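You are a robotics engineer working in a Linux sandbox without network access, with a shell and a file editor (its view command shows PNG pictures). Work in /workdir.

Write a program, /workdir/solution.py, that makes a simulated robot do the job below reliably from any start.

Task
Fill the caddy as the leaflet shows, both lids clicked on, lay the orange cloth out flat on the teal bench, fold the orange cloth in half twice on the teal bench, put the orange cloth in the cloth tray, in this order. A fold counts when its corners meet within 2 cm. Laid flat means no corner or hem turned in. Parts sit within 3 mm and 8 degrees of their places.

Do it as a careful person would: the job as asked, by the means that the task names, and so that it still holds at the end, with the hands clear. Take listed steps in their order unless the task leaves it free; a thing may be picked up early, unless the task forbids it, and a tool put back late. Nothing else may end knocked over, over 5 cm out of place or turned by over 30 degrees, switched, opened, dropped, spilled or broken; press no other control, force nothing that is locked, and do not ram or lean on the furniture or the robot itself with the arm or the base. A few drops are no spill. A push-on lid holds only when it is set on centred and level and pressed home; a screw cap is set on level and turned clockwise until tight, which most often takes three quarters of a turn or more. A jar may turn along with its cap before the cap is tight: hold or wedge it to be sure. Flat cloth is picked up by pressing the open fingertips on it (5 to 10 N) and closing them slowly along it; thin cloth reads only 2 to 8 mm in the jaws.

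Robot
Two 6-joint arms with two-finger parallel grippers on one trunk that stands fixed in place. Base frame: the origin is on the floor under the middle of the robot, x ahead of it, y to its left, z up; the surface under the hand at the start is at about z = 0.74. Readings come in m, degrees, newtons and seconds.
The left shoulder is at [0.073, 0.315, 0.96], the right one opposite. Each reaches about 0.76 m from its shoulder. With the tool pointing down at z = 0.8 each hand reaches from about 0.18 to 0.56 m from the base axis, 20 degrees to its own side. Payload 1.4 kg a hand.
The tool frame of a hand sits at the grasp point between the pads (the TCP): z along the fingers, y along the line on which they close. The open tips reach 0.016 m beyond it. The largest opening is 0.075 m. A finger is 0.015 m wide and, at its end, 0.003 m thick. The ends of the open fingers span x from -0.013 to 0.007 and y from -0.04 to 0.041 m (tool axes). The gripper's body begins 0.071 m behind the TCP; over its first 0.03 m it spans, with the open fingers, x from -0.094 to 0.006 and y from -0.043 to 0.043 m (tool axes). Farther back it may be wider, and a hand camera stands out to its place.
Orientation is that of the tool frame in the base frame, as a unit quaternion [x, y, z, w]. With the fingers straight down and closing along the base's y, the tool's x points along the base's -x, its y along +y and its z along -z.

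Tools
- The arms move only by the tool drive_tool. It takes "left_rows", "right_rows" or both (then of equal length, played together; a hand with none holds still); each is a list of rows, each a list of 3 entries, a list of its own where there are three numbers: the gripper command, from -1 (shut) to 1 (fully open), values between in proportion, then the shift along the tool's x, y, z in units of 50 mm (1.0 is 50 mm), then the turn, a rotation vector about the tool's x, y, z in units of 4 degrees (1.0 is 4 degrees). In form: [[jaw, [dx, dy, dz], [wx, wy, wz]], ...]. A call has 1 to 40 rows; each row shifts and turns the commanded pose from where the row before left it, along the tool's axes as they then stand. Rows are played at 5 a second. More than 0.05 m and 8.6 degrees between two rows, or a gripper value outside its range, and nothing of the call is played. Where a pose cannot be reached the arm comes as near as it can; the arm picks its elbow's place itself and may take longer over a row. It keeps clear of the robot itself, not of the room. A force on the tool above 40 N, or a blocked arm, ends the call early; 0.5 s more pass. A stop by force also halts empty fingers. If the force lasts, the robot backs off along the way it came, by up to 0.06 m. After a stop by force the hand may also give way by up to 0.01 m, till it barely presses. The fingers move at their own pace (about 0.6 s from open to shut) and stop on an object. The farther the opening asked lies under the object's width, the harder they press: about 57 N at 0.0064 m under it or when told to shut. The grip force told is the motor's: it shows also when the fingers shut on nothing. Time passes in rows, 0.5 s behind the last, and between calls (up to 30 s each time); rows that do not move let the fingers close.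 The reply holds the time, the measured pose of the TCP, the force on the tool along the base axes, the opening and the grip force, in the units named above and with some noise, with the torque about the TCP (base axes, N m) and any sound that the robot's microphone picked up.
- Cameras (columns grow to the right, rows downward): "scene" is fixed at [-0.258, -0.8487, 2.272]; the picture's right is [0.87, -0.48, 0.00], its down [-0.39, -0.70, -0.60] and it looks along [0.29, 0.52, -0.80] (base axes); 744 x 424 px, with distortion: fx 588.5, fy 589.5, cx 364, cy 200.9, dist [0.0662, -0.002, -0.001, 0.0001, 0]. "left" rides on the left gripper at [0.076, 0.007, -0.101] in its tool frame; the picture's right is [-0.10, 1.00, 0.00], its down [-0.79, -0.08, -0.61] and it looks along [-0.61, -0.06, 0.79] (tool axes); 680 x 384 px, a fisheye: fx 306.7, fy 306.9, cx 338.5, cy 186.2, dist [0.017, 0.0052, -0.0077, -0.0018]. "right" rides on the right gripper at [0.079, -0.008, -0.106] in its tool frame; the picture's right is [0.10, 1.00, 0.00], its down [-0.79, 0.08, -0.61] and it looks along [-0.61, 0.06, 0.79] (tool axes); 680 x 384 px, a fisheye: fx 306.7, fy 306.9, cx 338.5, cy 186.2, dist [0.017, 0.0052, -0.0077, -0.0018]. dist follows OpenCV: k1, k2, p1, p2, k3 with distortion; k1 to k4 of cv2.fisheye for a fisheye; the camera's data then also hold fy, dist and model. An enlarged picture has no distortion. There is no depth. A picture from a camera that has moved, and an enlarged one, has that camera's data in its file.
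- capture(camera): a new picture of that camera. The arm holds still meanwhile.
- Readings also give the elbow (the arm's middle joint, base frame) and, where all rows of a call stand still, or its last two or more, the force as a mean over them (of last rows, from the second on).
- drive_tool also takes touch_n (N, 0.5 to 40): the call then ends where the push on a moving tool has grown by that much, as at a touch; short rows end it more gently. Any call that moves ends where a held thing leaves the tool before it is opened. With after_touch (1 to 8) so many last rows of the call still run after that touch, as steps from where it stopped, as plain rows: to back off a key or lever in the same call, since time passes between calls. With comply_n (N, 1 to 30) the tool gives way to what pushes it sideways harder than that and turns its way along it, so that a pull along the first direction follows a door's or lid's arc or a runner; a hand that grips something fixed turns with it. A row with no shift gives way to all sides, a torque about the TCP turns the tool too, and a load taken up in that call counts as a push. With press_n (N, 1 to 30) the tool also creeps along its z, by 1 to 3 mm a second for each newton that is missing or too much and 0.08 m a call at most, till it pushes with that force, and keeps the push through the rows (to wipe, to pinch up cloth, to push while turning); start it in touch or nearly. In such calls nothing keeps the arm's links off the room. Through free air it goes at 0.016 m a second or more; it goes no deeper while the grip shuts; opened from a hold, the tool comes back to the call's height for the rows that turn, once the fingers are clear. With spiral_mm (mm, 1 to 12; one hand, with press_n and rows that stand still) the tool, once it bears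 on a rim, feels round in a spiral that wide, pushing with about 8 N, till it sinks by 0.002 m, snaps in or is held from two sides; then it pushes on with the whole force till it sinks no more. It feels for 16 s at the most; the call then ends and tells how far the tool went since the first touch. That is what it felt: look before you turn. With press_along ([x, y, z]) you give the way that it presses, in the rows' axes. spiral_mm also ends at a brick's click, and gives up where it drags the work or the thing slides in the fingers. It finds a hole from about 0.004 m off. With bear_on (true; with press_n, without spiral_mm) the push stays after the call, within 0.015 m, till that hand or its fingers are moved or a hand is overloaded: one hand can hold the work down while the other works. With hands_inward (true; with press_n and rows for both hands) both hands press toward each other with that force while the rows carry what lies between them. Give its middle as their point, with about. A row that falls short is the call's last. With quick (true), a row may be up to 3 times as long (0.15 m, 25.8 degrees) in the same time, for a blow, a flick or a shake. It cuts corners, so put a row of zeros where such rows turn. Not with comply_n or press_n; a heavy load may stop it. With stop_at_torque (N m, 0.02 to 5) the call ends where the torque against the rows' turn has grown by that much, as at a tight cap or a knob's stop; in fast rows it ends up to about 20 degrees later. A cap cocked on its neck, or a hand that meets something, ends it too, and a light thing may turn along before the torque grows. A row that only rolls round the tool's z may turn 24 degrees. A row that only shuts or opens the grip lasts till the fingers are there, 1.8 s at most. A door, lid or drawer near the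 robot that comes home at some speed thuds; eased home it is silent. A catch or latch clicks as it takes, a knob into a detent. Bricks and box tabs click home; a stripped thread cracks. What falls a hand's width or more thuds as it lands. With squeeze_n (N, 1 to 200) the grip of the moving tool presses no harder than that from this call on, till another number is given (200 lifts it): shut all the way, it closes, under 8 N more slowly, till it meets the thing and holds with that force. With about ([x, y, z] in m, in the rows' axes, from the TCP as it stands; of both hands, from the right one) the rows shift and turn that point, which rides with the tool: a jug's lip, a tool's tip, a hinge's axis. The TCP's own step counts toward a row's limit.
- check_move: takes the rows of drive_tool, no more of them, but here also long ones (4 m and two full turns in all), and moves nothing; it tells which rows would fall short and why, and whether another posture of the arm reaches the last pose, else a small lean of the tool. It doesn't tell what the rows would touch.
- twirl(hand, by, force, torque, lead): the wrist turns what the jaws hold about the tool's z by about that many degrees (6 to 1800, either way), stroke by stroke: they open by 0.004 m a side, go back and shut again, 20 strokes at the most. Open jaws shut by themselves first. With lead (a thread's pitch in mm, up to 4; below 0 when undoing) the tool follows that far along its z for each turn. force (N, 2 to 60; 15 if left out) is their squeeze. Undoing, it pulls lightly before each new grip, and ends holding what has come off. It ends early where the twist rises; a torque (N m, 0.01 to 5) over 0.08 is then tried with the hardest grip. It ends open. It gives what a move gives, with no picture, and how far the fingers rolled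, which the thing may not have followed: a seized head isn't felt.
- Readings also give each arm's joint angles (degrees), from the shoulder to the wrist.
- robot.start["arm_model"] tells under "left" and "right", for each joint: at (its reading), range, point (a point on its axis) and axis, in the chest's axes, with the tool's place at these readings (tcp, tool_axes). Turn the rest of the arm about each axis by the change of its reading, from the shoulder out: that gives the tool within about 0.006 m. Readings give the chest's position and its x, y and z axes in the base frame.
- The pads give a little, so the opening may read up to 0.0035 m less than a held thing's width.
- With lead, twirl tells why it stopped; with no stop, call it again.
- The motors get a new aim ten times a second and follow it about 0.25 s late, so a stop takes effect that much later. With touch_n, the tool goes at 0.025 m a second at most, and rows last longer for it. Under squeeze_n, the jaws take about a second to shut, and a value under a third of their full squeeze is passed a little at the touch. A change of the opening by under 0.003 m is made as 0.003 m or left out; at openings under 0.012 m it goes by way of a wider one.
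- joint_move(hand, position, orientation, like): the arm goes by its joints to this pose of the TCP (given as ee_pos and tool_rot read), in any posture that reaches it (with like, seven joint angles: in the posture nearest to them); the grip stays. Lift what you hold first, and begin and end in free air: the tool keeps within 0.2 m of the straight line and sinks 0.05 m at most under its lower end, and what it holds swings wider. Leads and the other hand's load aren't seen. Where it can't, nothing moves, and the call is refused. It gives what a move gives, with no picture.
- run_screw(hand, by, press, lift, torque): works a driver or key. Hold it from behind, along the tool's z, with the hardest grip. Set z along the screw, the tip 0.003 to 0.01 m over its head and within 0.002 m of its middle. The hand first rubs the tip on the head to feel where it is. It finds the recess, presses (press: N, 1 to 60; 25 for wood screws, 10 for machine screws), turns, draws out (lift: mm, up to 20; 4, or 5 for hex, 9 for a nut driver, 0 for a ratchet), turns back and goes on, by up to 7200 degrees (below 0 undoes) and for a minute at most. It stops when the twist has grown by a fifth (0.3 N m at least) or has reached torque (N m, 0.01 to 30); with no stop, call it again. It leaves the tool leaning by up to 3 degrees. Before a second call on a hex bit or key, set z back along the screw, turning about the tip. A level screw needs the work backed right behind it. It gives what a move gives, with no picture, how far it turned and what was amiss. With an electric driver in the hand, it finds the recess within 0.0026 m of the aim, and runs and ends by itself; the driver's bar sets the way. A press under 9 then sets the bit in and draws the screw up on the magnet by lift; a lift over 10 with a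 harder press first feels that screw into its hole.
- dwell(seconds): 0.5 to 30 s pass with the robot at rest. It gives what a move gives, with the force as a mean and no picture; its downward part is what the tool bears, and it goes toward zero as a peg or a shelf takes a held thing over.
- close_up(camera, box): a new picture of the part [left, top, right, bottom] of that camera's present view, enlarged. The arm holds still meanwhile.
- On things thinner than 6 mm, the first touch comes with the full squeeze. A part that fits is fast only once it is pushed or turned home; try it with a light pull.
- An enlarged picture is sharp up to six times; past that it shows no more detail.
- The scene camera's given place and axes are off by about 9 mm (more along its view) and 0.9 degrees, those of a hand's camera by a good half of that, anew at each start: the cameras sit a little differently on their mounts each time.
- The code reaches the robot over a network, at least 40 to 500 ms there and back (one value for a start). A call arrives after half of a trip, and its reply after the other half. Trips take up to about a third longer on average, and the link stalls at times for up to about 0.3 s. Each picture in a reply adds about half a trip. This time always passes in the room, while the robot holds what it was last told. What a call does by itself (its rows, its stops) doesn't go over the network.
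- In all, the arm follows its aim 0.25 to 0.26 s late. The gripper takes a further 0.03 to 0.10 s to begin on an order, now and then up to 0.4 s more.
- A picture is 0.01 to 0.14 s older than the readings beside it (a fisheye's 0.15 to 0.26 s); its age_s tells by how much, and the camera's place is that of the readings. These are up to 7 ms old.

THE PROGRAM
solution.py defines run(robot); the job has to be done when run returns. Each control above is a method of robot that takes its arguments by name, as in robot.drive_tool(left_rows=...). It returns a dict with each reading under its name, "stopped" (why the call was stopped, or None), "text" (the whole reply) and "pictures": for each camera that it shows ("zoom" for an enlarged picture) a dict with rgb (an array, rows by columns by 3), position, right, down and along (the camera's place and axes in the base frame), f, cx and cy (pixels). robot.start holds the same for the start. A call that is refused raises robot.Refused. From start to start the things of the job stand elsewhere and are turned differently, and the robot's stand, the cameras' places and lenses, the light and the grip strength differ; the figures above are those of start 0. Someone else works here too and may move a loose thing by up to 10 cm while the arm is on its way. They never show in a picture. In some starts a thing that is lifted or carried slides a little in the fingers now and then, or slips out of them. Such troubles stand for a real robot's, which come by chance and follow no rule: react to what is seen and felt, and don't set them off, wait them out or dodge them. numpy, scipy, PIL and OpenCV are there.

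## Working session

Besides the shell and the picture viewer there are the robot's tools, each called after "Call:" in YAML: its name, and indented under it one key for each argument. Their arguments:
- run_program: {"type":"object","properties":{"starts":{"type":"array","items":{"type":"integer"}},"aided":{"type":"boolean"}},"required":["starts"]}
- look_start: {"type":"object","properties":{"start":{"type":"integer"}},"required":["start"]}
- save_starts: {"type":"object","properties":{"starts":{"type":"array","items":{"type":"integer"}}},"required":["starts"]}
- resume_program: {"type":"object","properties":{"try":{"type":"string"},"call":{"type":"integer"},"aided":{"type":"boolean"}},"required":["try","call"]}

Start 0 reads:
time_s: 0.0
left_ee_pos: [0.1961, 0.5147, 0.9615]
left_tool_rot: [-0.007, 1.0, 0.003, -0.005]
left_force: [0.0, -0.3, 0.1]
left_torque: [-0.01, 0.02, 0.0]
left_width: 0.075
left_finger_force: 0.0
left_joint angles: [-49.7, 2.1, 0.0, 106.8, 71.2, 90.6, -48.9]
left_elbow: [0.0791, 0.323, 1.224]
right_ee_pos: [0.2694, -0.0076, 0.9652]
right_tool_rot: [-0.009, 1.0, 0.005, -0.003]
right_force: [-0.1, -0.1, 0.2]
right_torque: [0.02, 0.01, -0.02]
right_width: 0.075
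right_finger_force: 0.0
right_joint angles: [48.9, 25.7, 0.0, 76.4, 77.6, 89.3, 47.9]
right_elbow: [0.148, -0.1991, 1.198]
chest position: [-0.0002, 0.0, 0.96]
chest axes: [[1.0, 0.0, 0.0], [0.0, 1.0, 0.0], [0.0, 0.0, 1.0]]
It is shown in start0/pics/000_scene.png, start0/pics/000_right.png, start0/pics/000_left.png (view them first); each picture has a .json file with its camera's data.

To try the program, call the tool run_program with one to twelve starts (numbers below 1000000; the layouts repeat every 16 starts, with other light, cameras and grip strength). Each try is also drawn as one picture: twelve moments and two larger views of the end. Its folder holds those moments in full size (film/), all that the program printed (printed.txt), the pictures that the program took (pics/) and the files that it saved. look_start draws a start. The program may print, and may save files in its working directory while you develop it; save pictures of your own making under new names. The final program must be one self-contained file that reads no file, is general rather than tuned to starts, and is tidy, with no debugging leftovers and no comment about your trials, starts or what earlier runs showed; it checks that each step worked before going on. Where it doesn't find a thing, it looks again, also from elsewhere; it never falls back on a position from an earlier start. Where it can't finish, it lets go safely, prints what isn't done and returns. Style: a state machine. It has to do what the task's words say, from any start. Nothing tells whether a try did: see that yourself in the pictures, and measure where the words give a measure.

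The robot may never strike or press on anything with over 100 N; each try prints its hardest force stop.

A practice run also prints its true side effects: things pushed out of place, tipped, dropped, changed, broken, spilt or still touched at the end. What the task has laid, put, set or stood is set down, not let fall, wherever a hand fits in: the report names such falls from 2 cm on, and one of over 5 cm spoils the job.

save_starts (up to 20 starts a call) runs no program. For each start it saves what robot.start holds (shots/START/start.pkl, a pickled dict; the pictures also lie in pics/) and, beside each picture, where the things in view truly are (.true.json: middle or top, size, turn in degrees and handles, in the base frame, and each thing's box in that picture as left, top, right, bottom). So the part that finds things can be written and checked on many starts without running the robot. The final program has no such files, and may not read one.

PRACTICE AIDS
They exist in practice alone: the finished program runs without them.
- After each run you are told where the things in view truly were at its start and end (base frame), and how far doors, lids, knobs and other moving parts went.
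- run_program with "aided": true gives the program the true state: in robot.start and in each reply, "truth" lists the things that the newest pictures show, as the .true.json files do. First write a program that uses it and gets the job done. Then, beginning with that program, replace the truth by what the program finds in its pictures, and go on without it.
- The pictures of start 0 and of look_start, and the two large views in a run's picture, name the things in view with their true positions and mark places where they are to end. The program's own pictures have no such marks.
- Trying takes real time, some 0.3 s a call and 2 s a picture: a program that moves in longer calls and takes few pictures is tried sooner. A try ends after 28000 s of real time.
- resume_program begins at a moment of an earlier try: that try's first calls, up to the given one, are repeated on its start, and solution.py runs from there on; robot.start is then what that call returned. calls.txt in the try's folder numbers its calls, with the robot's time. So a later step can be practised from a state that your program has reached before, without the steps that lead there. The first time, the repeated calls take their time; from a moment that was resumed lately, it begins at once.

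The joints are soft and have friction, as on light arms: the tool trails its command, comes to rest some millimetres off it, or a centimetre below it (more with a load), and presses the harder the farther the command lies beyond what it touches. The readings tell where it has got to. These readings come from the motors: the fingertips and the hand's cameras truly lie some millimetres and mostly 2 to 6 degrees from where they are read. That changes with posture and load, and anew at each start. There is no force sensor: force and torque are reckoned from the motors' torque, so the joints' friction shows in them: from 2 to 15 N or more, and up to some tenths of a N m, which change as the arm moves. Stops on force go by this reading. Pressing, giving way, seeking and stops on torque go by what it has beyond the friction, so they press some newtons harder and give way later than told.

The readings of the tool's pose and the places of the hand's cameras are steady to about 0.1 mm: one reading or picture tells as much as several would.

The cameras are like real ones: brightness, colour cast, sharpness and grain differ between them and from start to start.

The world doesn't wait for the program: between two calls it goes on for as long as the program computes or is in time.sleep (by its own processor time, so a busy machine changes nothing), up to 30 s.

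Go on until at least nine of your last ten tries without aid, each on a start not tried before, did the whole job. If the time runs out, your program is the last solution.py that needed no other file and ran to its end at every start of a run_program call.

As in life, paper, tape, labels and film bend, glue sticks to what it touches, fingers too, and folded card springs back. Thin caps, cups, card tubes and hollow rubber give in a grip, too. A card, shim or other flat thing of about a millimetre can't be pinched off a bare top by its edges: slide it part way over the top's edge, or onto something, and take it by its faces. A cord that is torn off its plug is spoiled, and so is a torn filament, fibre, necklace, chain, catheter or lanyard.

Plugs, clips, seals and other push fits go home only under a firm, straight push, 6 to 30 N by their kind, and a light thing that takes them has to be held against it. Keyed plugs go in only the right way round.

```bash
cd /workdir; ls -laR . | head -50; cat start0/pics/*.json; nproc; free -g; python3 -V; pip list 2>/dev/null
```

```text
.:
total 16
drwxr-xr-x  4 agent agent 4096 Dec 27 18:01 .
drwxr-xr-x 22 root  root  4096 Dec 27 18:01 ..
drwxr-xr-x  2 agent agent 4096 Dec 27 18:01 pics
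drwxr-xr-x  3 agent agent 4096 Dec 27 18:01 start0

./pics:
total 8
drwxr-xr-x 2 agent agent 4096 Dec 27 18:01 .
drwxr-xr-x 4 agent agent 4096 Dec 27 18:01 ..

./start0:
total 12
drwxr-xr-x 3 agent agent 4096 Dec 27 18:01 .
drwxr-xr-x 4 agent agent 4096 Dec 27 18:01 ..
drwxr-xr-x 2 agent agent 4096 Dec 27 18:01 pics

./start0/pics:
total 1224
drwxr-xr-x 2 agent agent   4096 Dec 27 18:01 .
drwxr-xr-x 3 agent agent   4096 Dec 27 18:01 ..
-rw-r--r-- 1 agent agent    275 Jan  1  1970 000_left.json
-rw-r--r-- 1 agent agent 379109 Jan  1  1970 000_left.png
-rw-r--r-- 1 agent agent    274 Jan  1  1970 000_right.json
-rw-r--r-- 1 agent agent 406593 Jan  1  1970 000_right.png
-rw-r--r-- 1 agent agent    275 Jan  1  1970 000_scene.json
-rw-r--r-- 1 agent agent 441501 Jan  1  1970 000_scene.png
{"position": [0.1213, 0.5207, 1.0637], "right": [0.0834, 0.9965, 0.0064], "down": [0.7935, -0.0703, 0.6045], "along": [0.6029, -0.0453, -0.7965], "f": 306.7, "cx": 338.5, "cy": 186.2, "fy": 306.9, "dist": [0.017, 0.0052, -0.0077, -0.0018], "model": "fisheye", "age_s": 0.259}{"position": [0.1912, -0.0182, 1.072], "right": [-0.1146, 0.9934, 0.0124], "down": [0.7893, 0.0835, 0.6084], "along": [0.6033, 0.0796, -0.7936], "f": 306.7, "cx": 338.5, "cy": 186.2, "fy": 306.9, "dist": [0.017, 0.0052, -0.0077, -0.0018], "model": "fisheye", "age_s": 0.188}{"position": [-0.258, -0.8487, 2.272], "right": [0.8746, -0.4848, 0.0], "down": [-0.3877, -0.6996, -0.6002], "along": [0.2909, 0.5249, -0.7999], "f": 588.5, "cx": 364.0, "cy": 200.9, "fy": 589.5, "dist": [0.0662, -0.002, -0.001, 0.0001, 0], "model": "radial", "age_s": 0.138}2
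               total        used        free      shared  buff/cache   available
Mem:               3           0           3           0           0           3
Swap:              0           0           0
Python 3.13.15
```

View /workdir/start0/pics/000_scene.png

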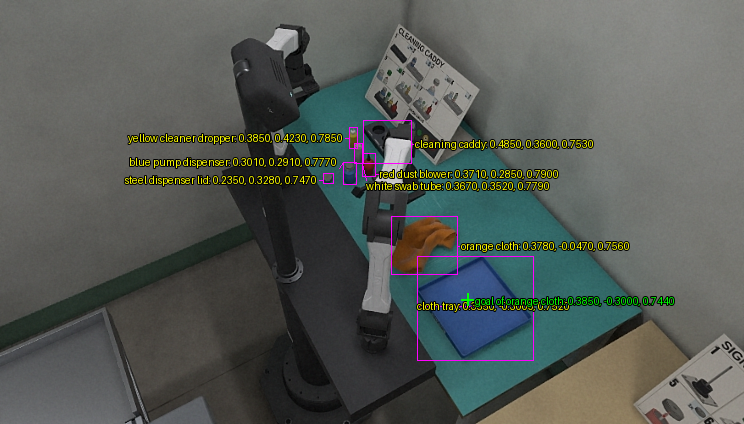

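View /workdir/start0/pics/000_right.png

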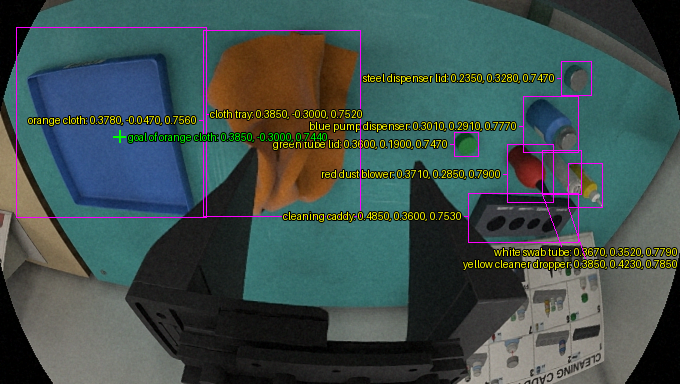

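View /workdir/start0/pics/000_left.png

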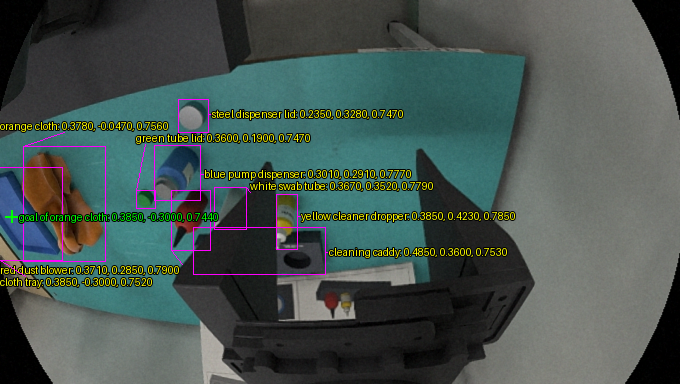

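Call:
save_starts:
  starts: [0,1,2,3,4,5,6,7,8,9,10,11,12,13,14,15]

```text
shots/0: start.pkl, pics/000_scene.true.json, pics/000_right.true.json, pics/000_left.true.json
shots/1: start.pkl, pics/000_scene.true.json, pics/000_right.true.json, pics/000_left.true.json
shots/2: start.pkl, pics/000_scene.true.json, pics/000_right.true.json, pics/000_left.true.json
shots/3: start.pkl, pics/000_scene.true.json, pics/000_right.true.json, pics/000_left.true.json
shots/4: start.pkl, pics/000_scene.true.json, pics/000_right.true.json, pics/000_left.true.json
shots/5: start.pkl, pics/000_scene.true.json, pics/000_right.true.json, pics/000_left.true.json
shots/6: start.pkl, pics/000_scene.true.json, pics/000_right.true.json, pics/000_left.true.json
shots/7: start.pkl, pics/000_scene.true.json, pics/000_right.true.json, pics/000_left.true.json
shots/8: start.pkl, pics/000_scene.true.json, pics/000_right.true.json, pics/000_left.true.json
shots/9: start.pkl, pics/000_scene.true.json, pics/000_right.true.json, pics/000_left.true.json
shots/10: start.pkl, pics/000_scene.true.json, pics/000_right.true.json, pics/000_left.true.json
shots/11: start.pkl, pics/000_scene.true.json, pics/000_right.true.json, pics/000_left.true.json
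shots/12: start.pkl, pics/000_scene.true.json, pics/000_right.true.json, pics/000_left.true.json
shots/13: start.pkl, pics/000_scene.true.json, pics/000_right.true.json, pics/000_left.true.json
shots/14: start.pkl, pics/000_scene.true.json, pics/000_right.true.json, pics/000_left.true.json
shots/15: start.pkl, pics/000_scene.true.json, pics/000_right.true.json, pics/000_left.true.json
```

```bash
cd /workdir; ls shots/0 shots/0/pics; cat shots/0/pics/000_right.true.json; echo; cat shots/0/pics/000_scene.true.json; echo; python3 -c "
import pickle,pprint
s=pickle.load(open('shots/0/start.pkl','rb'))
for k,v in s.items():
    if k=='pictures':
        for c,p in v.items():
            print(c,{a:(b.shape if a=='rgb' else b) for a,b in p.items()})
    else: print(k, repr(v))
"; python3 -c "
import numpy,scipy,cv2,PIL;print(numpy.__version__,scipy.__version__,cv2.__version__,PIL.__version__)
try:
    import matplotlib; print('mpl')
except Exception as e: print(e)
try:
    import mujoco; print('mj')
except Exception as e: print(e)
"; which gcc g++ cc
```

```text
shots/0:
pics
start.pkl

shots/0/pics:
000_left.json
000_left.png
000_left.true.json
000_right.json
000_right.png
000_right.true.json
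000_scene.json
000_scene.png
000_scene.true.json
{"time_s": 0.0, "things": [{"name": "blue pump dispenser", "centre": [0.301, 0.291, 0.777], "size": [0.044, 0.044, 0.075], "yaw": 115.0, "tilt": 0, "foot_top_z": [0.74, 0.815], "box": [523, 96, 578, 152]}, {"name": "white swab tube", "centre": [0.367, 0.352, 0.779], "size": [0.026, 0.026, 0.079], "yaw": 116.0, "tilt": 0, "foot_top_z": [0.74, 0.819], "box": [542, 150, 581, 194]}, {"name": "yellow cleaner dropper", "centre": [0.385, 0.423, 0.785], "size": [0.03, 0.03, 0.09], "yaw": -160.0, "tilt": 0, "foot_top_z": [0.74, 0.83], "box": [568, 163, 602, 207]}, {"name": "red dust blower", "centre": [0.371, 0.285, 0.79], "size": [0.042, 0.042, 0.1], "yaw": 88.0, "tilt": 0, "foot_top_z": [0.74, 0.84], "box": [507, 144, 553, 202]}, {"name": "steel dispenser lid", "centre": [0.235, 0.328, 0.747], "size": [0.034, 0.034, 0.015], "yaw": -95.0, "tilt": 0, "foot_top_z": [0.74, 0.755], "box": [561, 61, 591, 95]}, {"name": "green tube lid", "centre": [0.36, 0.19, 0.747], "size": [0.027, 0.027, 0.015], "yaw": -172.0, "tilt": 0, "foot_top_z": [0.74, 0.755], "box": [454, 132, 478, 156]}, {"name": "orange cloth", "centre": [0.378, -0.047, 0.756], "corners": [[0.438, 0.027, 0.743], [0.263, 0.033, 0.743], [0.265, -0.105, 0.749], [0.478, -0.084, 0.759]], "top_z": 0.797, "own_corners": [[0.403, -0.012, 0.741], [0.451, -0.062, 0.741], [0.28, -0.117, 0.741], [0.263, 0.033, 0.743]], "lies_open": 0.31, "box": [203, 30, 360, 216]}, {"name": "teal bench", "top": [0.49, 0.1, 0.74], "size": [1.26, 0.59], "yaw": -90.0}, {"name": "cloth tray", "top": [0.385, -0.3, 0.744], "size": [0.223, 0.223], "yaw": -90.0}, {"name": "cleaning caddy", "centre": [0.485, 0.36, 0.753], "size": [0.21, 0.074, 0.026], "yaw": -90.0, "tilt": 0, "foot_top_z": [0.74, 0.766], "box":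 [468, 193, 578, 242]}, {"name": "cloth tray", "centre": [0.385, -0.3, 0.752], "size": [0.235, 0.235, 0.025], "yaw": -90.0, "tilt": 0, "foot_top_z": [0.74, 0.765], "box": [16, 27, 206, 217]}]}
{"time_s": 0.0, "things": [{"name": "blue pump dispenser", "centre": [0.301, 0.291, 0.777], "size": [0.044, 0.044, 0.075], "yaw": 115.0, "tilt": 0, "foot_top_z": [0.74, 0.815], "box": [343, 162, 356, 184]}, {"name": "white swab tube", "centre": [0.367, 0.352, 0.779], "size": [0.026, 0.026, 0.079], "yaw": 116.0, "tilt": 0, "foot_top_z": [0.74, 0.819], "box": [354, 143, 362, 163]}, {"name": "yellow cleaner dropper", "centre": [0.385, 0.423, 0.785], "size": [0.03, 0.03, 0.09], "yaw": -160.0, "tilt": 0, "foot_top_z": [0.74, 0.83], "box": [349, 127, 357, 148]}, {"name": "red dust blower", "centre": [0.371, 0.285, 0.79], "size": [0.042, 0.042, 0.1], "yaw": 88.0, "tilt": 0, "foot_top_z": [0.74, 0.84], "box": [362, 153, 375, 176]}, {"name": "steel dispenser lid", "centre": [0.235, 0.328, 0.747], "size": [0.034, 0.034, 0.015], "yaw": -95.0, "tilt": 0, "foot_top_z": [0.74, 0.755], "box": [323, 173, 333, 183]}, {"name": "green tube lid", "centre": [0.36, 0.19, 0.747], "size": [0.027, 0.027, 0.015], "yaw": -172.0, "tilt": 0, "foot_top_z": [0.74, 0.755]}, {"name": "orange cloth", "centre": [0.378, -0.047, 0.756], "corners": [[0.438, 0.027, 0.743], [0.263, 0.033, 0.743], [0.265, -0.105, 0.749], [0.478, -0.084, 0.759]], "top_z": 0.797, "own_corners": [[0.403, -0.012, 0.741], [0.451, -0.062, 0.741], [0.28, -0.117, 0.741], [0.263, 0.033, 0.743]], "lies_open": 0.31, "box": [391, 216, 457, 274]}, {"name": "teal bench", "top": [0.49, 0.1, 0.74], "size": [1.26, 0.59], "yaw": -90.0}, {"name": "cloth tray", "top": [0.385, -0.3, 0.744], "size": [0.223, 0.223], "yaw": -90.0}, {"name": "cleaning caddy", "centre":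 [0.485, 0.36, 0.753], "size": [0.21, 0.074, 0.026], "yaw": -90.0, "tilt": 0, "foot_top_z": [0.74, 0.766], "box": [363, 120, 411, 163]}, {"name": "cloth tray", "centre": [0.385, -0.3, 0.752], "size": [0.235, 0.235, 0.025], "yaw": -90.0, "tilt": 0, "foot_top_z": [0.74, 0.765], "box": [417, 256, 533, 360]}]}
stopped None
text 'time_s: 0.0\nleft_ee_pos: [0.1961, 0.5147, 0.9615]\nleft_tool_rot: [-0.007, 1.0, 0.003, -0.005]\nleft_force: [0.0, -0.3, 0.1]\nleft_torque: [-0.01, 0.02, 0.0]\nleft_width: 0.075\nleft_finger_force: 0.0\nleft_joint angles: [-49.7, 2.1, 0.0, 106.8, 71.2, 90.6, -48.9]\nleft_elbow: [0.0791, 0.323, 1.224]\nright_ee_pos: [0.2694, -0.0076, 0.9652]\nright_tool_rot: [-0.009, 1.0, 0.005, -0.003]\nright_force: [-0.1, -0.1, 0.2]\nright_torque: [0.02, 0.01, -0.02]\nright_width: 0.075\nright_finger_force: 0.0\nright_joint angles: [48.9, 25.7, 0.0, 76.4, 77.6, 89.3, 47.9]\nright_elbow: [0.148, -0.1991, 1.198]\nchest position: [-0.0002, 0.0, 0.96]\nchest axes: [[1.0, 0.0, 0.0], [0.0, 1.0, 0.0], [0.0, 0.0, 1.0]]'
time_s 0.0
left_ee_pos [0.1961, 0.5147, 0.9615]
left_tool_rot [-0.007, 1.0, 0.003, -0.005]
left_force [0.0, -0.3, 0.1]
left_torque [-0.01, 0.02, 0.0]
left_width 0.075
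left_finger_force 0.0
left_joint angles [-49.7, 2.1, 0.0, 106.8, 71.2, 90.6, -48.9]
left_elbow [0.0791, 0.323, 1.224]
right_ee_pos [0.2694, -0.0076, 0.9652]
right_tool_rot [-0.009, 1.0, 0.005, -0.003]
right_force [-0.1, -0.1, 0.2]
right_torque [0.02, 0.01, -0.02]
right_width 0.075
right_finger_force 0.0
right_joint angles [48.9, 25.7, 0.0, 76.4, 77.6, 89.3, 47.9]
right_elbow [0.148, -0.1991, 1.198]
chest position [-0.0002, 0.0, 0.96]
chest axes [[1.0, 0.0, 0.0], [0.0, 1.0, 0.0], [0.0, 0.0, 1.0]]
scene {'position': array([-0.258 , -0.8487,  2.272 ]), 'right': array([ 0.8746, -0.4848,  0.    ]), 'down': array([-0.3877, -0.6996, -0.6002]), 'along': array([ 0.2909,  0.5249, -0.7999]), 'f': 588.5, 'cx': 364.0, 'cy': 200.9, 'fy': 589.5, 'dist': array([ 0.0662, -0.002 , -0.001 ,  0.0001,  0.    ]), 'model': 'radial', 'age_s': 0.138, 'rgb': (424, 744, 3)}
right {'position': array([ 0.1912, -0.0182,  1.072 ]), 'right': array([-0.1146,  0.9934,  0.0124]), 'down': array([0.7893, 0.0835, 0.6084]), 'along': array([ 0.6033,  0.0796, -0.7936]), 'f': 306.7, 'cx': 338.5, 'cy': 186.2, 'fy': 306.9, 'dist': array([ 0.017 ,  0.0052, -0.0077, -0.0018]), 'model': 'fisheye', 'age_s': 0.188, 'rgb': (384, 680, 3)}
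left {'position': array([0.1213, 0.5207, 1.0637]), 'right': array([0.0834, 0.9965, 0.0064]), 'down': array([ 0.7935, -0.0703,  0.6045]), 'along': array([ 0.6029, -0.0453, -0.7965]), 'f': 306.7, 'cx': 338.5, 'cy': 186.2, 'fy': 306.9, 'dist': array([ 0.017 ,  0.0052, -0.0077, -0.0018]), 'model': 'fisheye', 'age_s': 0.259, 'rgb': (384, 680, 3)}
arm_model {'left': {'at': [-49.68, 2.09, 0.0, 106.76, 71.15, 90.63, -48.85], 'range': [[-148.0, 173.0], [-88.0, 118.0], [0.0, 0.0], [2.0, 175.0], [-88.0, 88.0], [2.0, 178.0], [-118.0, 118.0]], 'point': [[0.06, 0.3, -0.0409], [0.073, 0.3152, 0.0], [0.073, 0.3152, 0.0], [0.0792, 0.3226, 0.2638], [0.2418, 0.5141, 0.2414], [0.2673, 0.5443, 0.1674], [0.2414, 0.5144, 0.1321]], 'axis': [[0.0, 0.0, -1.0], [-0.7624, 0.6471, 0.0], [0.0, 0.0, 0.0], [-0.7624, 0.6471, 0.0], [-0.7624, 0.6471, 0.0], [0.6471, 0.7624, -0.0002], [0.0085, -0.007, 0.9999]], 'slides': [False, False, False, False, False, False, False], 'tcp': [0.1963, 0.5147, 0.0015], 'tool_axes': [[-0.9999, -0.0145, 0.0084], [-0.0144, 0.9999, 0.0071], [-0.0085, 0.007, -0.9999]]}, 'right': {'at': [48.88, 25.7, 0.0, 76.4, 77.63, 89.33, 47.86], 'range': [[-148.0, 173.0], [-88.0, 118.0], [0.0, 0.0], [2.0, 175.0], [-88.0, 88.0], [2.0, 178.0], [-118.0, 118.0]], 'point': [[0.06, -0.3, -0.0409], [0.0731, -0.2849, 0.0], [0.0731, -0.2849, 0.0], [0.1484, -0.1987, 0.2379], [0.3142, -0.0087, 0.2452], [0.3405, 0.0213, 0.1714], [0.3143, -0.0081, 0.1359]], 'axis': [[0.0, 0.0, 1.0], [-0.7533, 0.6577, 0.0], [0.0, 0.0, 0.0], [-0.7533, 0.6577, 0.0], [-0.7533, 0.6577, 0.0], [-0.6576, -0.7533, -0.0047], [-0.0058, 0.0112, -0.9999]], 'slides': [False, False, False, False, False, False, False], 'tcp': [0.2695, -0.0074, 0.0052], 'tool_axes': [[-0.9998, -0.0179, 0.0056], [-0.0179, 0.9998, 0.0113], [-0.0058, 0.0112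, -0.9999]]}}
2.3.5 1.16.1 4.12.0 12.3.0
No module named 'matplotlib'
mjwhich: no gcc in (/usr/local/sbin:/usr/local/bin:/usr/sbin:/usr/bin:/sbin:/bin)
which: no g++ in (/usr/local/sbin:/usr/local/bin:/usr/sbin:/usr/bin:/sbin:/bin)
which: no cc in (/usr/local/sbin:/usr/local/bin:/usr/sbin:/usr/bin:/sbin:/bin)
```

```bash
cd /workdir; cat > tab.py <<'E'
import json,pickle
for s in range(16):
    d={}
    for c in ['scene','left','right']:
        for t in json.load(open(f'shots/{s}/pics/000_{c}.true.json'))['things']:
            d.setdefault(t['name']+('' if 'centre' in t else '_top'),t)
    st=pickle.load(open(f'shots/{s}/start.pkl','rb'))
    print('---',s,st['left_ee_pos'],st['right_ee_pos'],st['chest position'],st['pictures']['scene']['position'])
    for k,t in d.items():
        if 'cloth' in k and 'tray' not in k: print('  ',k,t['centre'],t['top_z'],t['lies_open'])
        elif 'tray_top' in k: pass
        else: print('  ',k,t.get('centre',t.get('top')),t['size'],t['yaw'])
E
python3 tab.py
```

```text
--- 0 [0.1961, 0.5147, 0.9615] [0.2694, -0.0076, 0.9652] [-0.0002, 0.0, 0.96] [-0.258  -0.8487  2.272 ]
   blue pump dispenser [0.301, 0.291, 0.777] [0.044, 0.044, 0.075] 115.0
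   white swab tube [0.367, 0.352, 0.779] [0.026, 0.026, 0.079] 116.0
   yellow cleaner dropper [0.385, 0.423, 0.785] [0.03, 0.03, 0.09] -160.0
   red dust blower [0.371, 0.285, 0.79] [0.042, 0.042, 0.1] 88.0
   steel dispenser lid [0.235, 0.328, 0.747] [0.034, 0.034, 0.015] -95.0
   green tube lid [0.36, 0.19, 0.747] [0.027, 0.027, 0.015] -172.0
   orange cloth [0.378, -0.047, 0.756] 0.797 0.31
   teal bench_top [0.49, 0.1, 0.74] [1.26, 0.59] -90.0
   cleaning caddy [0.485, 0.36, 0.753] [0.21, 0.074, 0.026] -90.0
   cloth tray [0.385, -0.3, 0.752] [0.235, 0.235, 0.025] -90.0
--- 1 [0.3034, 0.1361, 0.9964] [0.2596, -0.067, 0.9646] [-0.0, 0.0001, 0.9599] [ 0.0382 -0.9167  1.1649]
   blue pump dispenser [0.416, 0.452, 0.777] [0.044, 0.044, 0.075] 177.0
   white swab tube [0.296, 0.358, 0.779] [0.026, 0.026, 0.079] -49.0
   yellow cleaner dropper [0.304, 0.156, 0.785] [0.03, 0.03, 0.09] 48.0
   red dust blower [0.551, 0.014, 0.79] [0.042, 0.042, 0.1] 11.0
   steel dispenser lid [0.439, 0.17, 0.747] [0.034, 0.034, 0.015] -7.0
   green tube lid [0.417, 0.09, 0.747] [0.027, 0.027, 0.015] 67.0
   orange cloth [0.488, -0.067, 0.758] 0.81 0.31
   teal bench_top [0.54, 0.0, 0.74] [1.26, 0.59] -90.0
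   cleaning caddy [0.535, 0.26, 0.753] [0.21, 0.074, 0.026] -90.0
--- 2 [0.3075, 0.2521, 1.0203] [0.2676, -0.0281, 0.9654] [-0.0001, 0.0, 0.96] [ 0.0047 -0.8417  1.1496]
   blue pump dispenser [0.413, 0.322, 0.777] [0.044, 0.044, 0.075] -68.0
   white swab tube [0.389, 0.248, 0.779] [0.026, 0.026, 0.079] -22.0
   yellow cleaner dropper [0.452, 0.469, 0.785] [0.03, 0.03, 0.09] -152.0
   red dust blower [0.48, 0.157, 0.79] [0.042, 0.042, 0.1] -32.0
   steel dispenser lid [0.352, 0.42, 0.747] [0.034, 0.034, 0.015] -159.0
   green tube lid [0.309, 0.345, 0.747] [0.027, 0.027, 0.015] 142.0
   orange cloth [0.433, -0.058, 0.758] 0.805 0.31
   teal bench_top [0.54, 0.05, 0.74] [1.26, 0.59] -90.0
   cleaning caddy [0.535, 0.31, 0.753] [0.21, 0.074, 0.026] -90.0
   cloth tray [0.435, -0.35, 0.752] [0.235, 0.235, 0.025] -90.0
   leaflet [0.71, 0.327, 0.873] [0.42, 0.193, 0.265] -91.0
--- 3 [0.3308, 0.2696, 1.02] [0.2665, -0.0628, 0.9638] [0.0, 0.0001, 0.96] [-0.2195  0.6234  1.5067]
   blue pump dispenser [0.459, 0.192, 0.777] [0.044, 0.044, 0.075] -39.0
   white swab tube [0.457, 0.419, 0.779] [0.026, 0.026, 0.079] -93.0
   yellow cleaner dropper [0.38, 0.205, 0.785] [0.03, 0.03, 0.09] 100.0
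   red dust blower [0.35, 0.496, 0.79] [0.042, 0.042, 0.1] -162.0
   steel dispenser lid [0.316, 0.15, 0.747] [0.034, 0.034, 0.015] -175.0
   green tube lid [0.361, 0.384, 0.747] [0.027, 0.027, 0.015] -82.0
   orange cloth [0.509, 0.019, 0.757] 0.795 0.33
   teal bench_top [0.54, 0.1, 0.74] [1.26, 0.59] -90.0
   cleaning caddy [0.535, 0.36, 0.753] [0.21, 0.074, 0.026] -90.0
   cloth tray [0.435, -0.3, 0.752] [0.235, 0.235, 0.025] -90.0
--- 4 [0.3018, 0.2575, 0.9634] [0.319, -0.086, 0.9643] [0.0, 0.0, 0.96] [0.0258 0.0078 1.4777]
   blue pump dispenser [0.353, 0.221, 0.777] [0.044, 0.044, 0.075] -99.0
   white swab tube [0.337, 0.405, 0.779] [0.026, 0.026, 0.079] -62.0
   yellow cleaner dropper [0.336, 0.497, 0.785] [0.03, 0.03, 0.09] -129.0
   red dust blower [0.235, 0.38, 0.79] [0.042, 0.042, 0.1] -4.0
   steel dispenser lid [0.251, 0.295, 0.747] [0.034, 0.034, 0.015] -146.0
   green tube lid [0.488, 0.452, 0.747] [0.027, 0.027, 0.015] 153.0
   orange cloth [0.409, -0.073, 0.757] 0.806 0.31
   teal bench_top [0.49, 0.05, 0.74] [1.26, 0.59] -90.0
   cleaning caddy [0.485, 0.31, 0.753] [0.21, 0.074, 0.026] -90.0
   cloth tray [0.385, -0.35, 0.752] [0.235, 0.235, 0.025] -90.0
   leaflet [0.649, 0.372, 0.873] [0.42, 0.193, 0.265] -93.0
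--- 5 [0.3181, 0.2362, 0.9632] [0.2698, -0.0331, 0.964] [0.0, 0.0, 0.9598] [0.0078 0.1125 2.2095]
   blue pump dispenser [0.544, 0.119, 0.777] [0.044, 0.044, 0.075] 45.0
   white swab tube [0.347, 0.195, 0.779] [0.026, 0.026, 0.079] -102.0
   yellow cleaner dropper [0.405, 0.437, 0.785] [0.03, 0.03, 0.09] 56.0
   red dust blower [0.414, 0.531, 0.79] [0.042, 0.042, 0.1] 111.0
   steel dispenser lid [0.29, 0.25, 0.747] [0.034, 0.034, 0.015] 168.0
   green tube lid [0.53, 0.195, 0.747] [0.027, 0.027, 0.015] -175.0
   orange cloth [0.479, -0.048, 0.754] 0.795 0.35
   teal bench_top [0.54, 0.1, 0.74] [1.26, 0.59] -90.0
   cleaning caddy [0.535, 0.36, 0.753] [0.21, 0.074, 0.026] -90.0
   cloth tray [0.435, -0.3, 0.752] [0.235, 0.235, 0.025] -90.0
--- 6 [0.3014, 0.2588, 0.9629] [0.269, -0.0124, 0.9652] [-0.0003, -0.0001, 0.9601] [-0.0902 -1.1242  1.2453]
   blue pump dispenser [0.424, 0.428, 0.777] [0.044, 0.044, 0.075] 177.0
   white swab tube [0.333, 0.192, 0.779] [0.026, 0.026, 0.079] -137.0
   yellow cleaner dropper [0.475, 0.171, 0.785] [0.03, 0.03, 0.09] -46.0
   red dust blower [0.349, 0.48, 0.79] [0.042, 0.042, 0.1] -21.0
   steel dispenser lid [0.372, 0.347, 0.747] [0.034, 0.034, 0.015] 35.0
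   green tube lid [0.326, 0.286, 0.747] [0.027, 0.027, 0.015] -139.0
   orange cloth [0.458, -0.004, 0.755] 0.795 0.33
   teal bench_top [0.54, 0.1, 0.74] [1.26, 0.59] -90.0
   cleaning caddy [0.535, 0.36, 0.753] [0.21, 0.074, 0.026] -90.0
   cloth tray [0.435, -0.3, 0.752] [0.235, 0.235, 0.025] -90.0
   leaflet [0.711, 0.394, 0.873] [0.42, 0.193, 0.265] -86.0
--- 7 [0.1626, 0.5311, 0.995] [0.2696, 0.0006, 0.9655] [0.0001, -0.0, 0.96] [0.0284 0.2817 1.8845]
   blue pump dispenser [0.286, 0.225, 0.777] [0.044, 0.044, 0.075] -29.0
   white swab tube [0.463, 0.388, 0.779] [0.026, 0.026, 0.079] 82.0
   yellow cleaner dropper [0.316, 0.483, 0.785] [0.03, 0.03, 0.09] -133.0
   red dust blower [0.408, 0.314, 0.79] [0.042, 0.042, 0.1] -13.0
   steel dispenser lid [0.52, 0.656, 0.747] [0.034, 0.034, 0.015] 60.0
   green tube lid [0.48, 0.232, 0.747] [0.027, 0.027, 0.015] 158.0
   orange cloth [0.464, 0.045, 0.755] 0.797 0.34
   teal bench_top [0.54, 0.2, 0.74] [1.26, 0.59] -90.0
   cloth tray [0.435, -0.2, 0.752] [0.235, 0.235, 0.025] -90.0
--- 8 [0.3456, 0.1953, 0.9641] [0.2681, -0.0383, 0.9651] [-0.0, -0.0001, 0.96] [ 0.0208 -0.0155  1.4745]
   blue pump dispenser [0.388, 0.235, 0.777] [0.044, 0.044, 0.075] -68.0
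   white swab tube [0.254, 0.307, 0.779] [0.026, 0.026, 0.079] 134.0
   yellow cleaner dropper [0.346, 0.366, 0.785] [0.03, 0.03, 0.09] -122.0
   red dust blower [0.467, 0.152, 0.79] [0.042, 0.042, 0.1] 127.0
   steel dispenser lid [0.299, 0.154, 0.747] [0.034, 0.034, 0.015] 71.0
   green tube lid [0.482, 0.479, 0.747] [0.027, 0.027, 0.015] 112.0
   orange cloth [0.379, -0.032, 0.758] 0.805 0.31
   teal bench_top [0.49, 0.05, 0.74] [1.26, 0.59] -90.0
   cleaning caddy [0.485, 0.31, 0.753] [0.21, 0.074, 0.026] -90.0
   cloth tray [0.385, -0.35, 0.752] [0.235, 0.235, 0.025] -90.0
   leaflet [0.674, 0.42, 0.873] [0.42, 0.193, 0.265] -92.0
--- 9 [0.1561, 0.5351, 0.9837] [0.2707, 0.0167, 0.9654] [-0.0, -0.0001, 0.9601] [-0.0323  0.1016  2.1552]
   blue pump dispenser [0.419, 0.514, 0.777] [0.044, 0.044, 0.075] 38.0
   white swab tube [0.364, 0.417, 0.779] [0.026, 0.026, 0.079] 110.0
   yellow cleaner dropper [0.381, 0.652, 0.785] [0.03, 0.03, 0.09] 176.0
   red dust blower [0.457, 0.261, 0.79] [0.042, 0.042, 0.1] 120.0
   steel dispenser lid [0.513, 0.63, 0.747] [0.034, 0.034, 0.015] -21.0
   green tube lid [0.442, 0.333, 0.747] [0.027, 0.027, 0.015] -107.0
   orange cloth [0.478, 0.11, 0.759] 0.805 0.3
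   teal bench_top [0.54, 0.2, 0.74] [1.26, 0.59] -90.0
   cloth tray [0.435, -0.2, 0.752] [0.235, 0.235, 0.025] -90.0
   cleaning caddy [0.535, 0.46, 0.753] [0.21, 0.074, 0.026] -90.0
--- 10 [0.349, 0.1816, 0.9644] [0.2656, -0.0457, 0.965] [0.0, -0.0, 0.9599] [ 0.0367 -0.0017  1.4891]
   blue pump dispenser [0.429, 0.368, 0.777] [0.044, 0.044, 0.075] 2.0
   white swab tube [0.282, 0.086, 0.779] [0.026, 0.026, 0.079] -37.0
   yellow cleaner dropper [0.544, 0.446, 0.785] [0.03, 0.03, 0.09] -54.0
   red dust blower [0.478, 0.061, 0.79] [0.042, 0.042, 0.1] -172.0
   steel dispenser lid [0.312, 0.393, 0.747] [0.034, 0.034, 0.015] 20.0
   green tube lid [0.397, 0.09, 0.747] [0.027, 0.027, 0.015] -76.0
   orange cloth [0.515, -0.117, 0.756] 0.798 0.3
   teal bench_top [0.54, 0.0, 0.74] [1.26, 0.59] -90.0
   cleaning caddy [0.535, 0.26, 0.753] [0.21, 0.074, 0.026] -90.0
   leaflet [0.727, 0.286, 0.873] [0.42, 0.193, 0.265] -89.0
   cloth tray [0.435, -0.4, 0.752] [0.235, 0.235, 0.025] -90.0
--- 11 [0.3413, 0.2037, 0.9639] [0.3155, -0.1043, 0.9646] [-0.0001, -0.0001, 0.9601] [ 0.0293 -0.0053  1.4809]
   blue pump dispenser [0.545, 0.06, 0.777] [0.044, 0.044, 0.075] -75.0
   white swab tube [0.31, 0.456, 0.779] [0.026, 0.026, 0.079] 114.0
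   yellow cleaner dropper [0.439, 0.453, 0.785] [0.03, 0.03, 0.09] -34.0
   red dust blower [0.353, 0.261, 0.79] [0.042, 0.042, 0.1] 157.0
   steel dispenser lid [0.6, 0.155, 0.747] [0.034, 0.034, 0.015] -128.0
   green tube lid [0.42, 0.24, 0.747] [0.027, 0.027, 0.015] -173.0
   orange cloth [0.456, -0.045, 0.758] 0.808 0.32
   teal bench_top [0.54, 0.05, 0.74] [1.26, 0.59] -90.0
   cleaning caddy [0.535, 0.31, 0.753] [0.21, 0.074, 0.026] -90.0
   cloth tray [0.435, -0.35, 0.752] [0.235, 0.235, 0.025] -90.0
   leaflet [0.707, 0.424, 0.873] [0.42, 0.193, 0.265] -87.0
--- 12 [0.2978, 0.1531, 0.9643] [0.3089, -0.1218, 0.9649] [-0.0, 0.0001, 0.9599] [ 0.0342 -0.0037  1.4862]
   blue pump dispenser [0.287, 0.403, 0.777] [0.044, 0.044, 0.075] 1.0
   white swab tube [0.476, 0.091, 0.779] [0.026, 0.026, 0.079] -144.0
   yellow cleaner dropper [0.287, 0.254, 0.785] [0.03, 0.03, 0.09] 0.0
   red dust blower [0.446, 0.199, 0.79] [0.042, 0.042, 0.1] -69.0
   steel dispenser lid [0.358, 0.328, 0.747] [0.034, 0.034, 0.015] -155.0
   green tube lid [0.465, 0.405, 0.747] [0.027, 0.027, 0.015] 152.0
   orange cloth [0.415, -0.126, 0.756] 0.807 0.33
   teal bench_top [0.54, 0.0, 0.74] [1.26, 0.59] -90.0
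   cleaning caddy [0.535, 0.26, 0.753] [0.21, 0.074, 0.026] -90.0
   cloth tray [0.435, -0.4, 0.752] [0.235, 0.235, 0.025] -90.0
--- 13 [0.2948, 0.2655, 1.0036] [0.2697, -0.0071, 0.9901] [0.0001, 0.0, 0.9601] [ 2.310e-02 -9.000e-04  1.475e+00]
   blue pump dispenser [0.263, 0.338, 0.777] [0.044, 0.044, 0.075] -93.0
   white swab tube [0.331, 0.197, 0.779] [0.026, 0.026, 0.079] 113.0
   yellow cleaner dropper [0.427, 0.521, 0.785] [0.03, 0.03, 0.09] 60.0
   red dust blower [0.327, 0.395, 0.79] [0.042, 0.042, 0.1] 13.0
   steel dispenser lid [0.269, 0.251, 0.747] [0.034, 0.034, 0.015] 61.0
   green tube lid [0.214, 0.118, 0.747] [0.027, 0.027, 0.015] -151.0
   orange cloth [0.417, 0.025, 0.759] 0.809 0.31
   teal bench_top [0.44, 0.1, 0.74] [1.26, 0.59] -90.0
   cleaning caddy [0.435, 0.36, 0.753] [0.21, 0.074, 0.026] -90.0
   cloth tray [0.335, -0.3, 0.752] [0.235, 0.235, 0.025] -90.0
   leaflet [0.605, 0.484, 0.873] [0.42, 0.193, 0.265] -91.0
--- 14 [0.33, 0.2821, 0.9647] [0.2705, -0.0178, 0.9647] [-0.0001, 0.0001, 0.96] [ 0.0102 -0.0605  1.8641]
   blue pump dispenser [0.307, 0.104, 0.777] [0.044, 0.044, 0.075] -91.0
   white swab tube [0.379, 0.205, 0.779] [0.026, 0.026, 0.079] 90.0
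   yellow cleaner dropper [0.391, 0.309, 0.785] [0.03, 0.03, 0.09] -110.0
   red dust blower [0.54, 0.205, 0.79] [0.042, 0.042, 0.1] -93.0
   steel dispenser lid [0.349, 0.377, 0.747] [0.034, 0.034, 0.015] 105.0
   green tube lid [0.326, 0.322, 0.747] [0.027, 0.027, 0.015] 30.0
   orange cloth [0.497, -0.021, 0.757] 0.798 0.32
   teal bench_top [0.54, 0.1, 0.74] [1.26, 0.59] -90.0
   cleaning caddy [0.535, 0.36, 0.753] [0.21, 0.074, 0.026] -90.0
   cloth tray [0.435, -0.3, 0.752] [0.235, 0.235, 0.025] -90.0
--- 15 [0.3101, 0.288, 0.9643] [0.2688, -0.0227, 0.9957] [0.0001, 0.0, 0.9599] [-0.0162  0.4527  2.1718]
   blue pump dispenser [0.392, 0.356, 0.777] [0.044, 0.044, 0.075] -26.0
   white swab tube [0.351, 0.418, 0.779] [0.026, 0.026, 0.079] 91.0
   yellow cleaner dropper [0.483, 0.571, 0.785] [0.03, 0.03, 0.09] 5.0
   red dust blower [0.448, 0.204, 0.79] [0.042, 0.042, 0.1] -113.0
   steel dispenser lid [0.279, 0.338, 0.747] [0.034, 0.034, 0.015] -62.0
   green tube lid [0.328, 0.493, 0.747] [0.027, 0.027, 0.015] 177.0
   orange cloth [0.458, -0.008, 0.756] 0.8 0.34
   teal bench_top [0.49, 0.1, 0.74] [1.26, 0.59] -90.0
   cleaning caddy [0.485, 0.36, 0.753] [0.21, 0.074, 0.026] -90.0
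   cloth tray [0.385, -0.3, 0.752] [0.235, 0.235, 0.025] -90.0
   leaflet [0.68, 0.434, 0.873] [0.42, 0.193, 0.265] -91.0
```

```bash
cd /workdir; mkdir -p v; python3 -c "
import pickle,cv2,numpy as np
for cam,sc in (('scene',1),('right',1),('left',1)):
  for h in range(2):
    ims=[pickle.load(open(f'shots/{s}/start.pkl','rb'))['pictures'][cam]['rgb'] for s in range(h*8,h*8+8)]
    im=np.vstack([np.hstack(ims[i:i+2]) for i in range(0,8,2)])
    cv2.imwrite(f'v/{cam}{h}.png',im[...,::-1])
"
```

```text
(no output)
```

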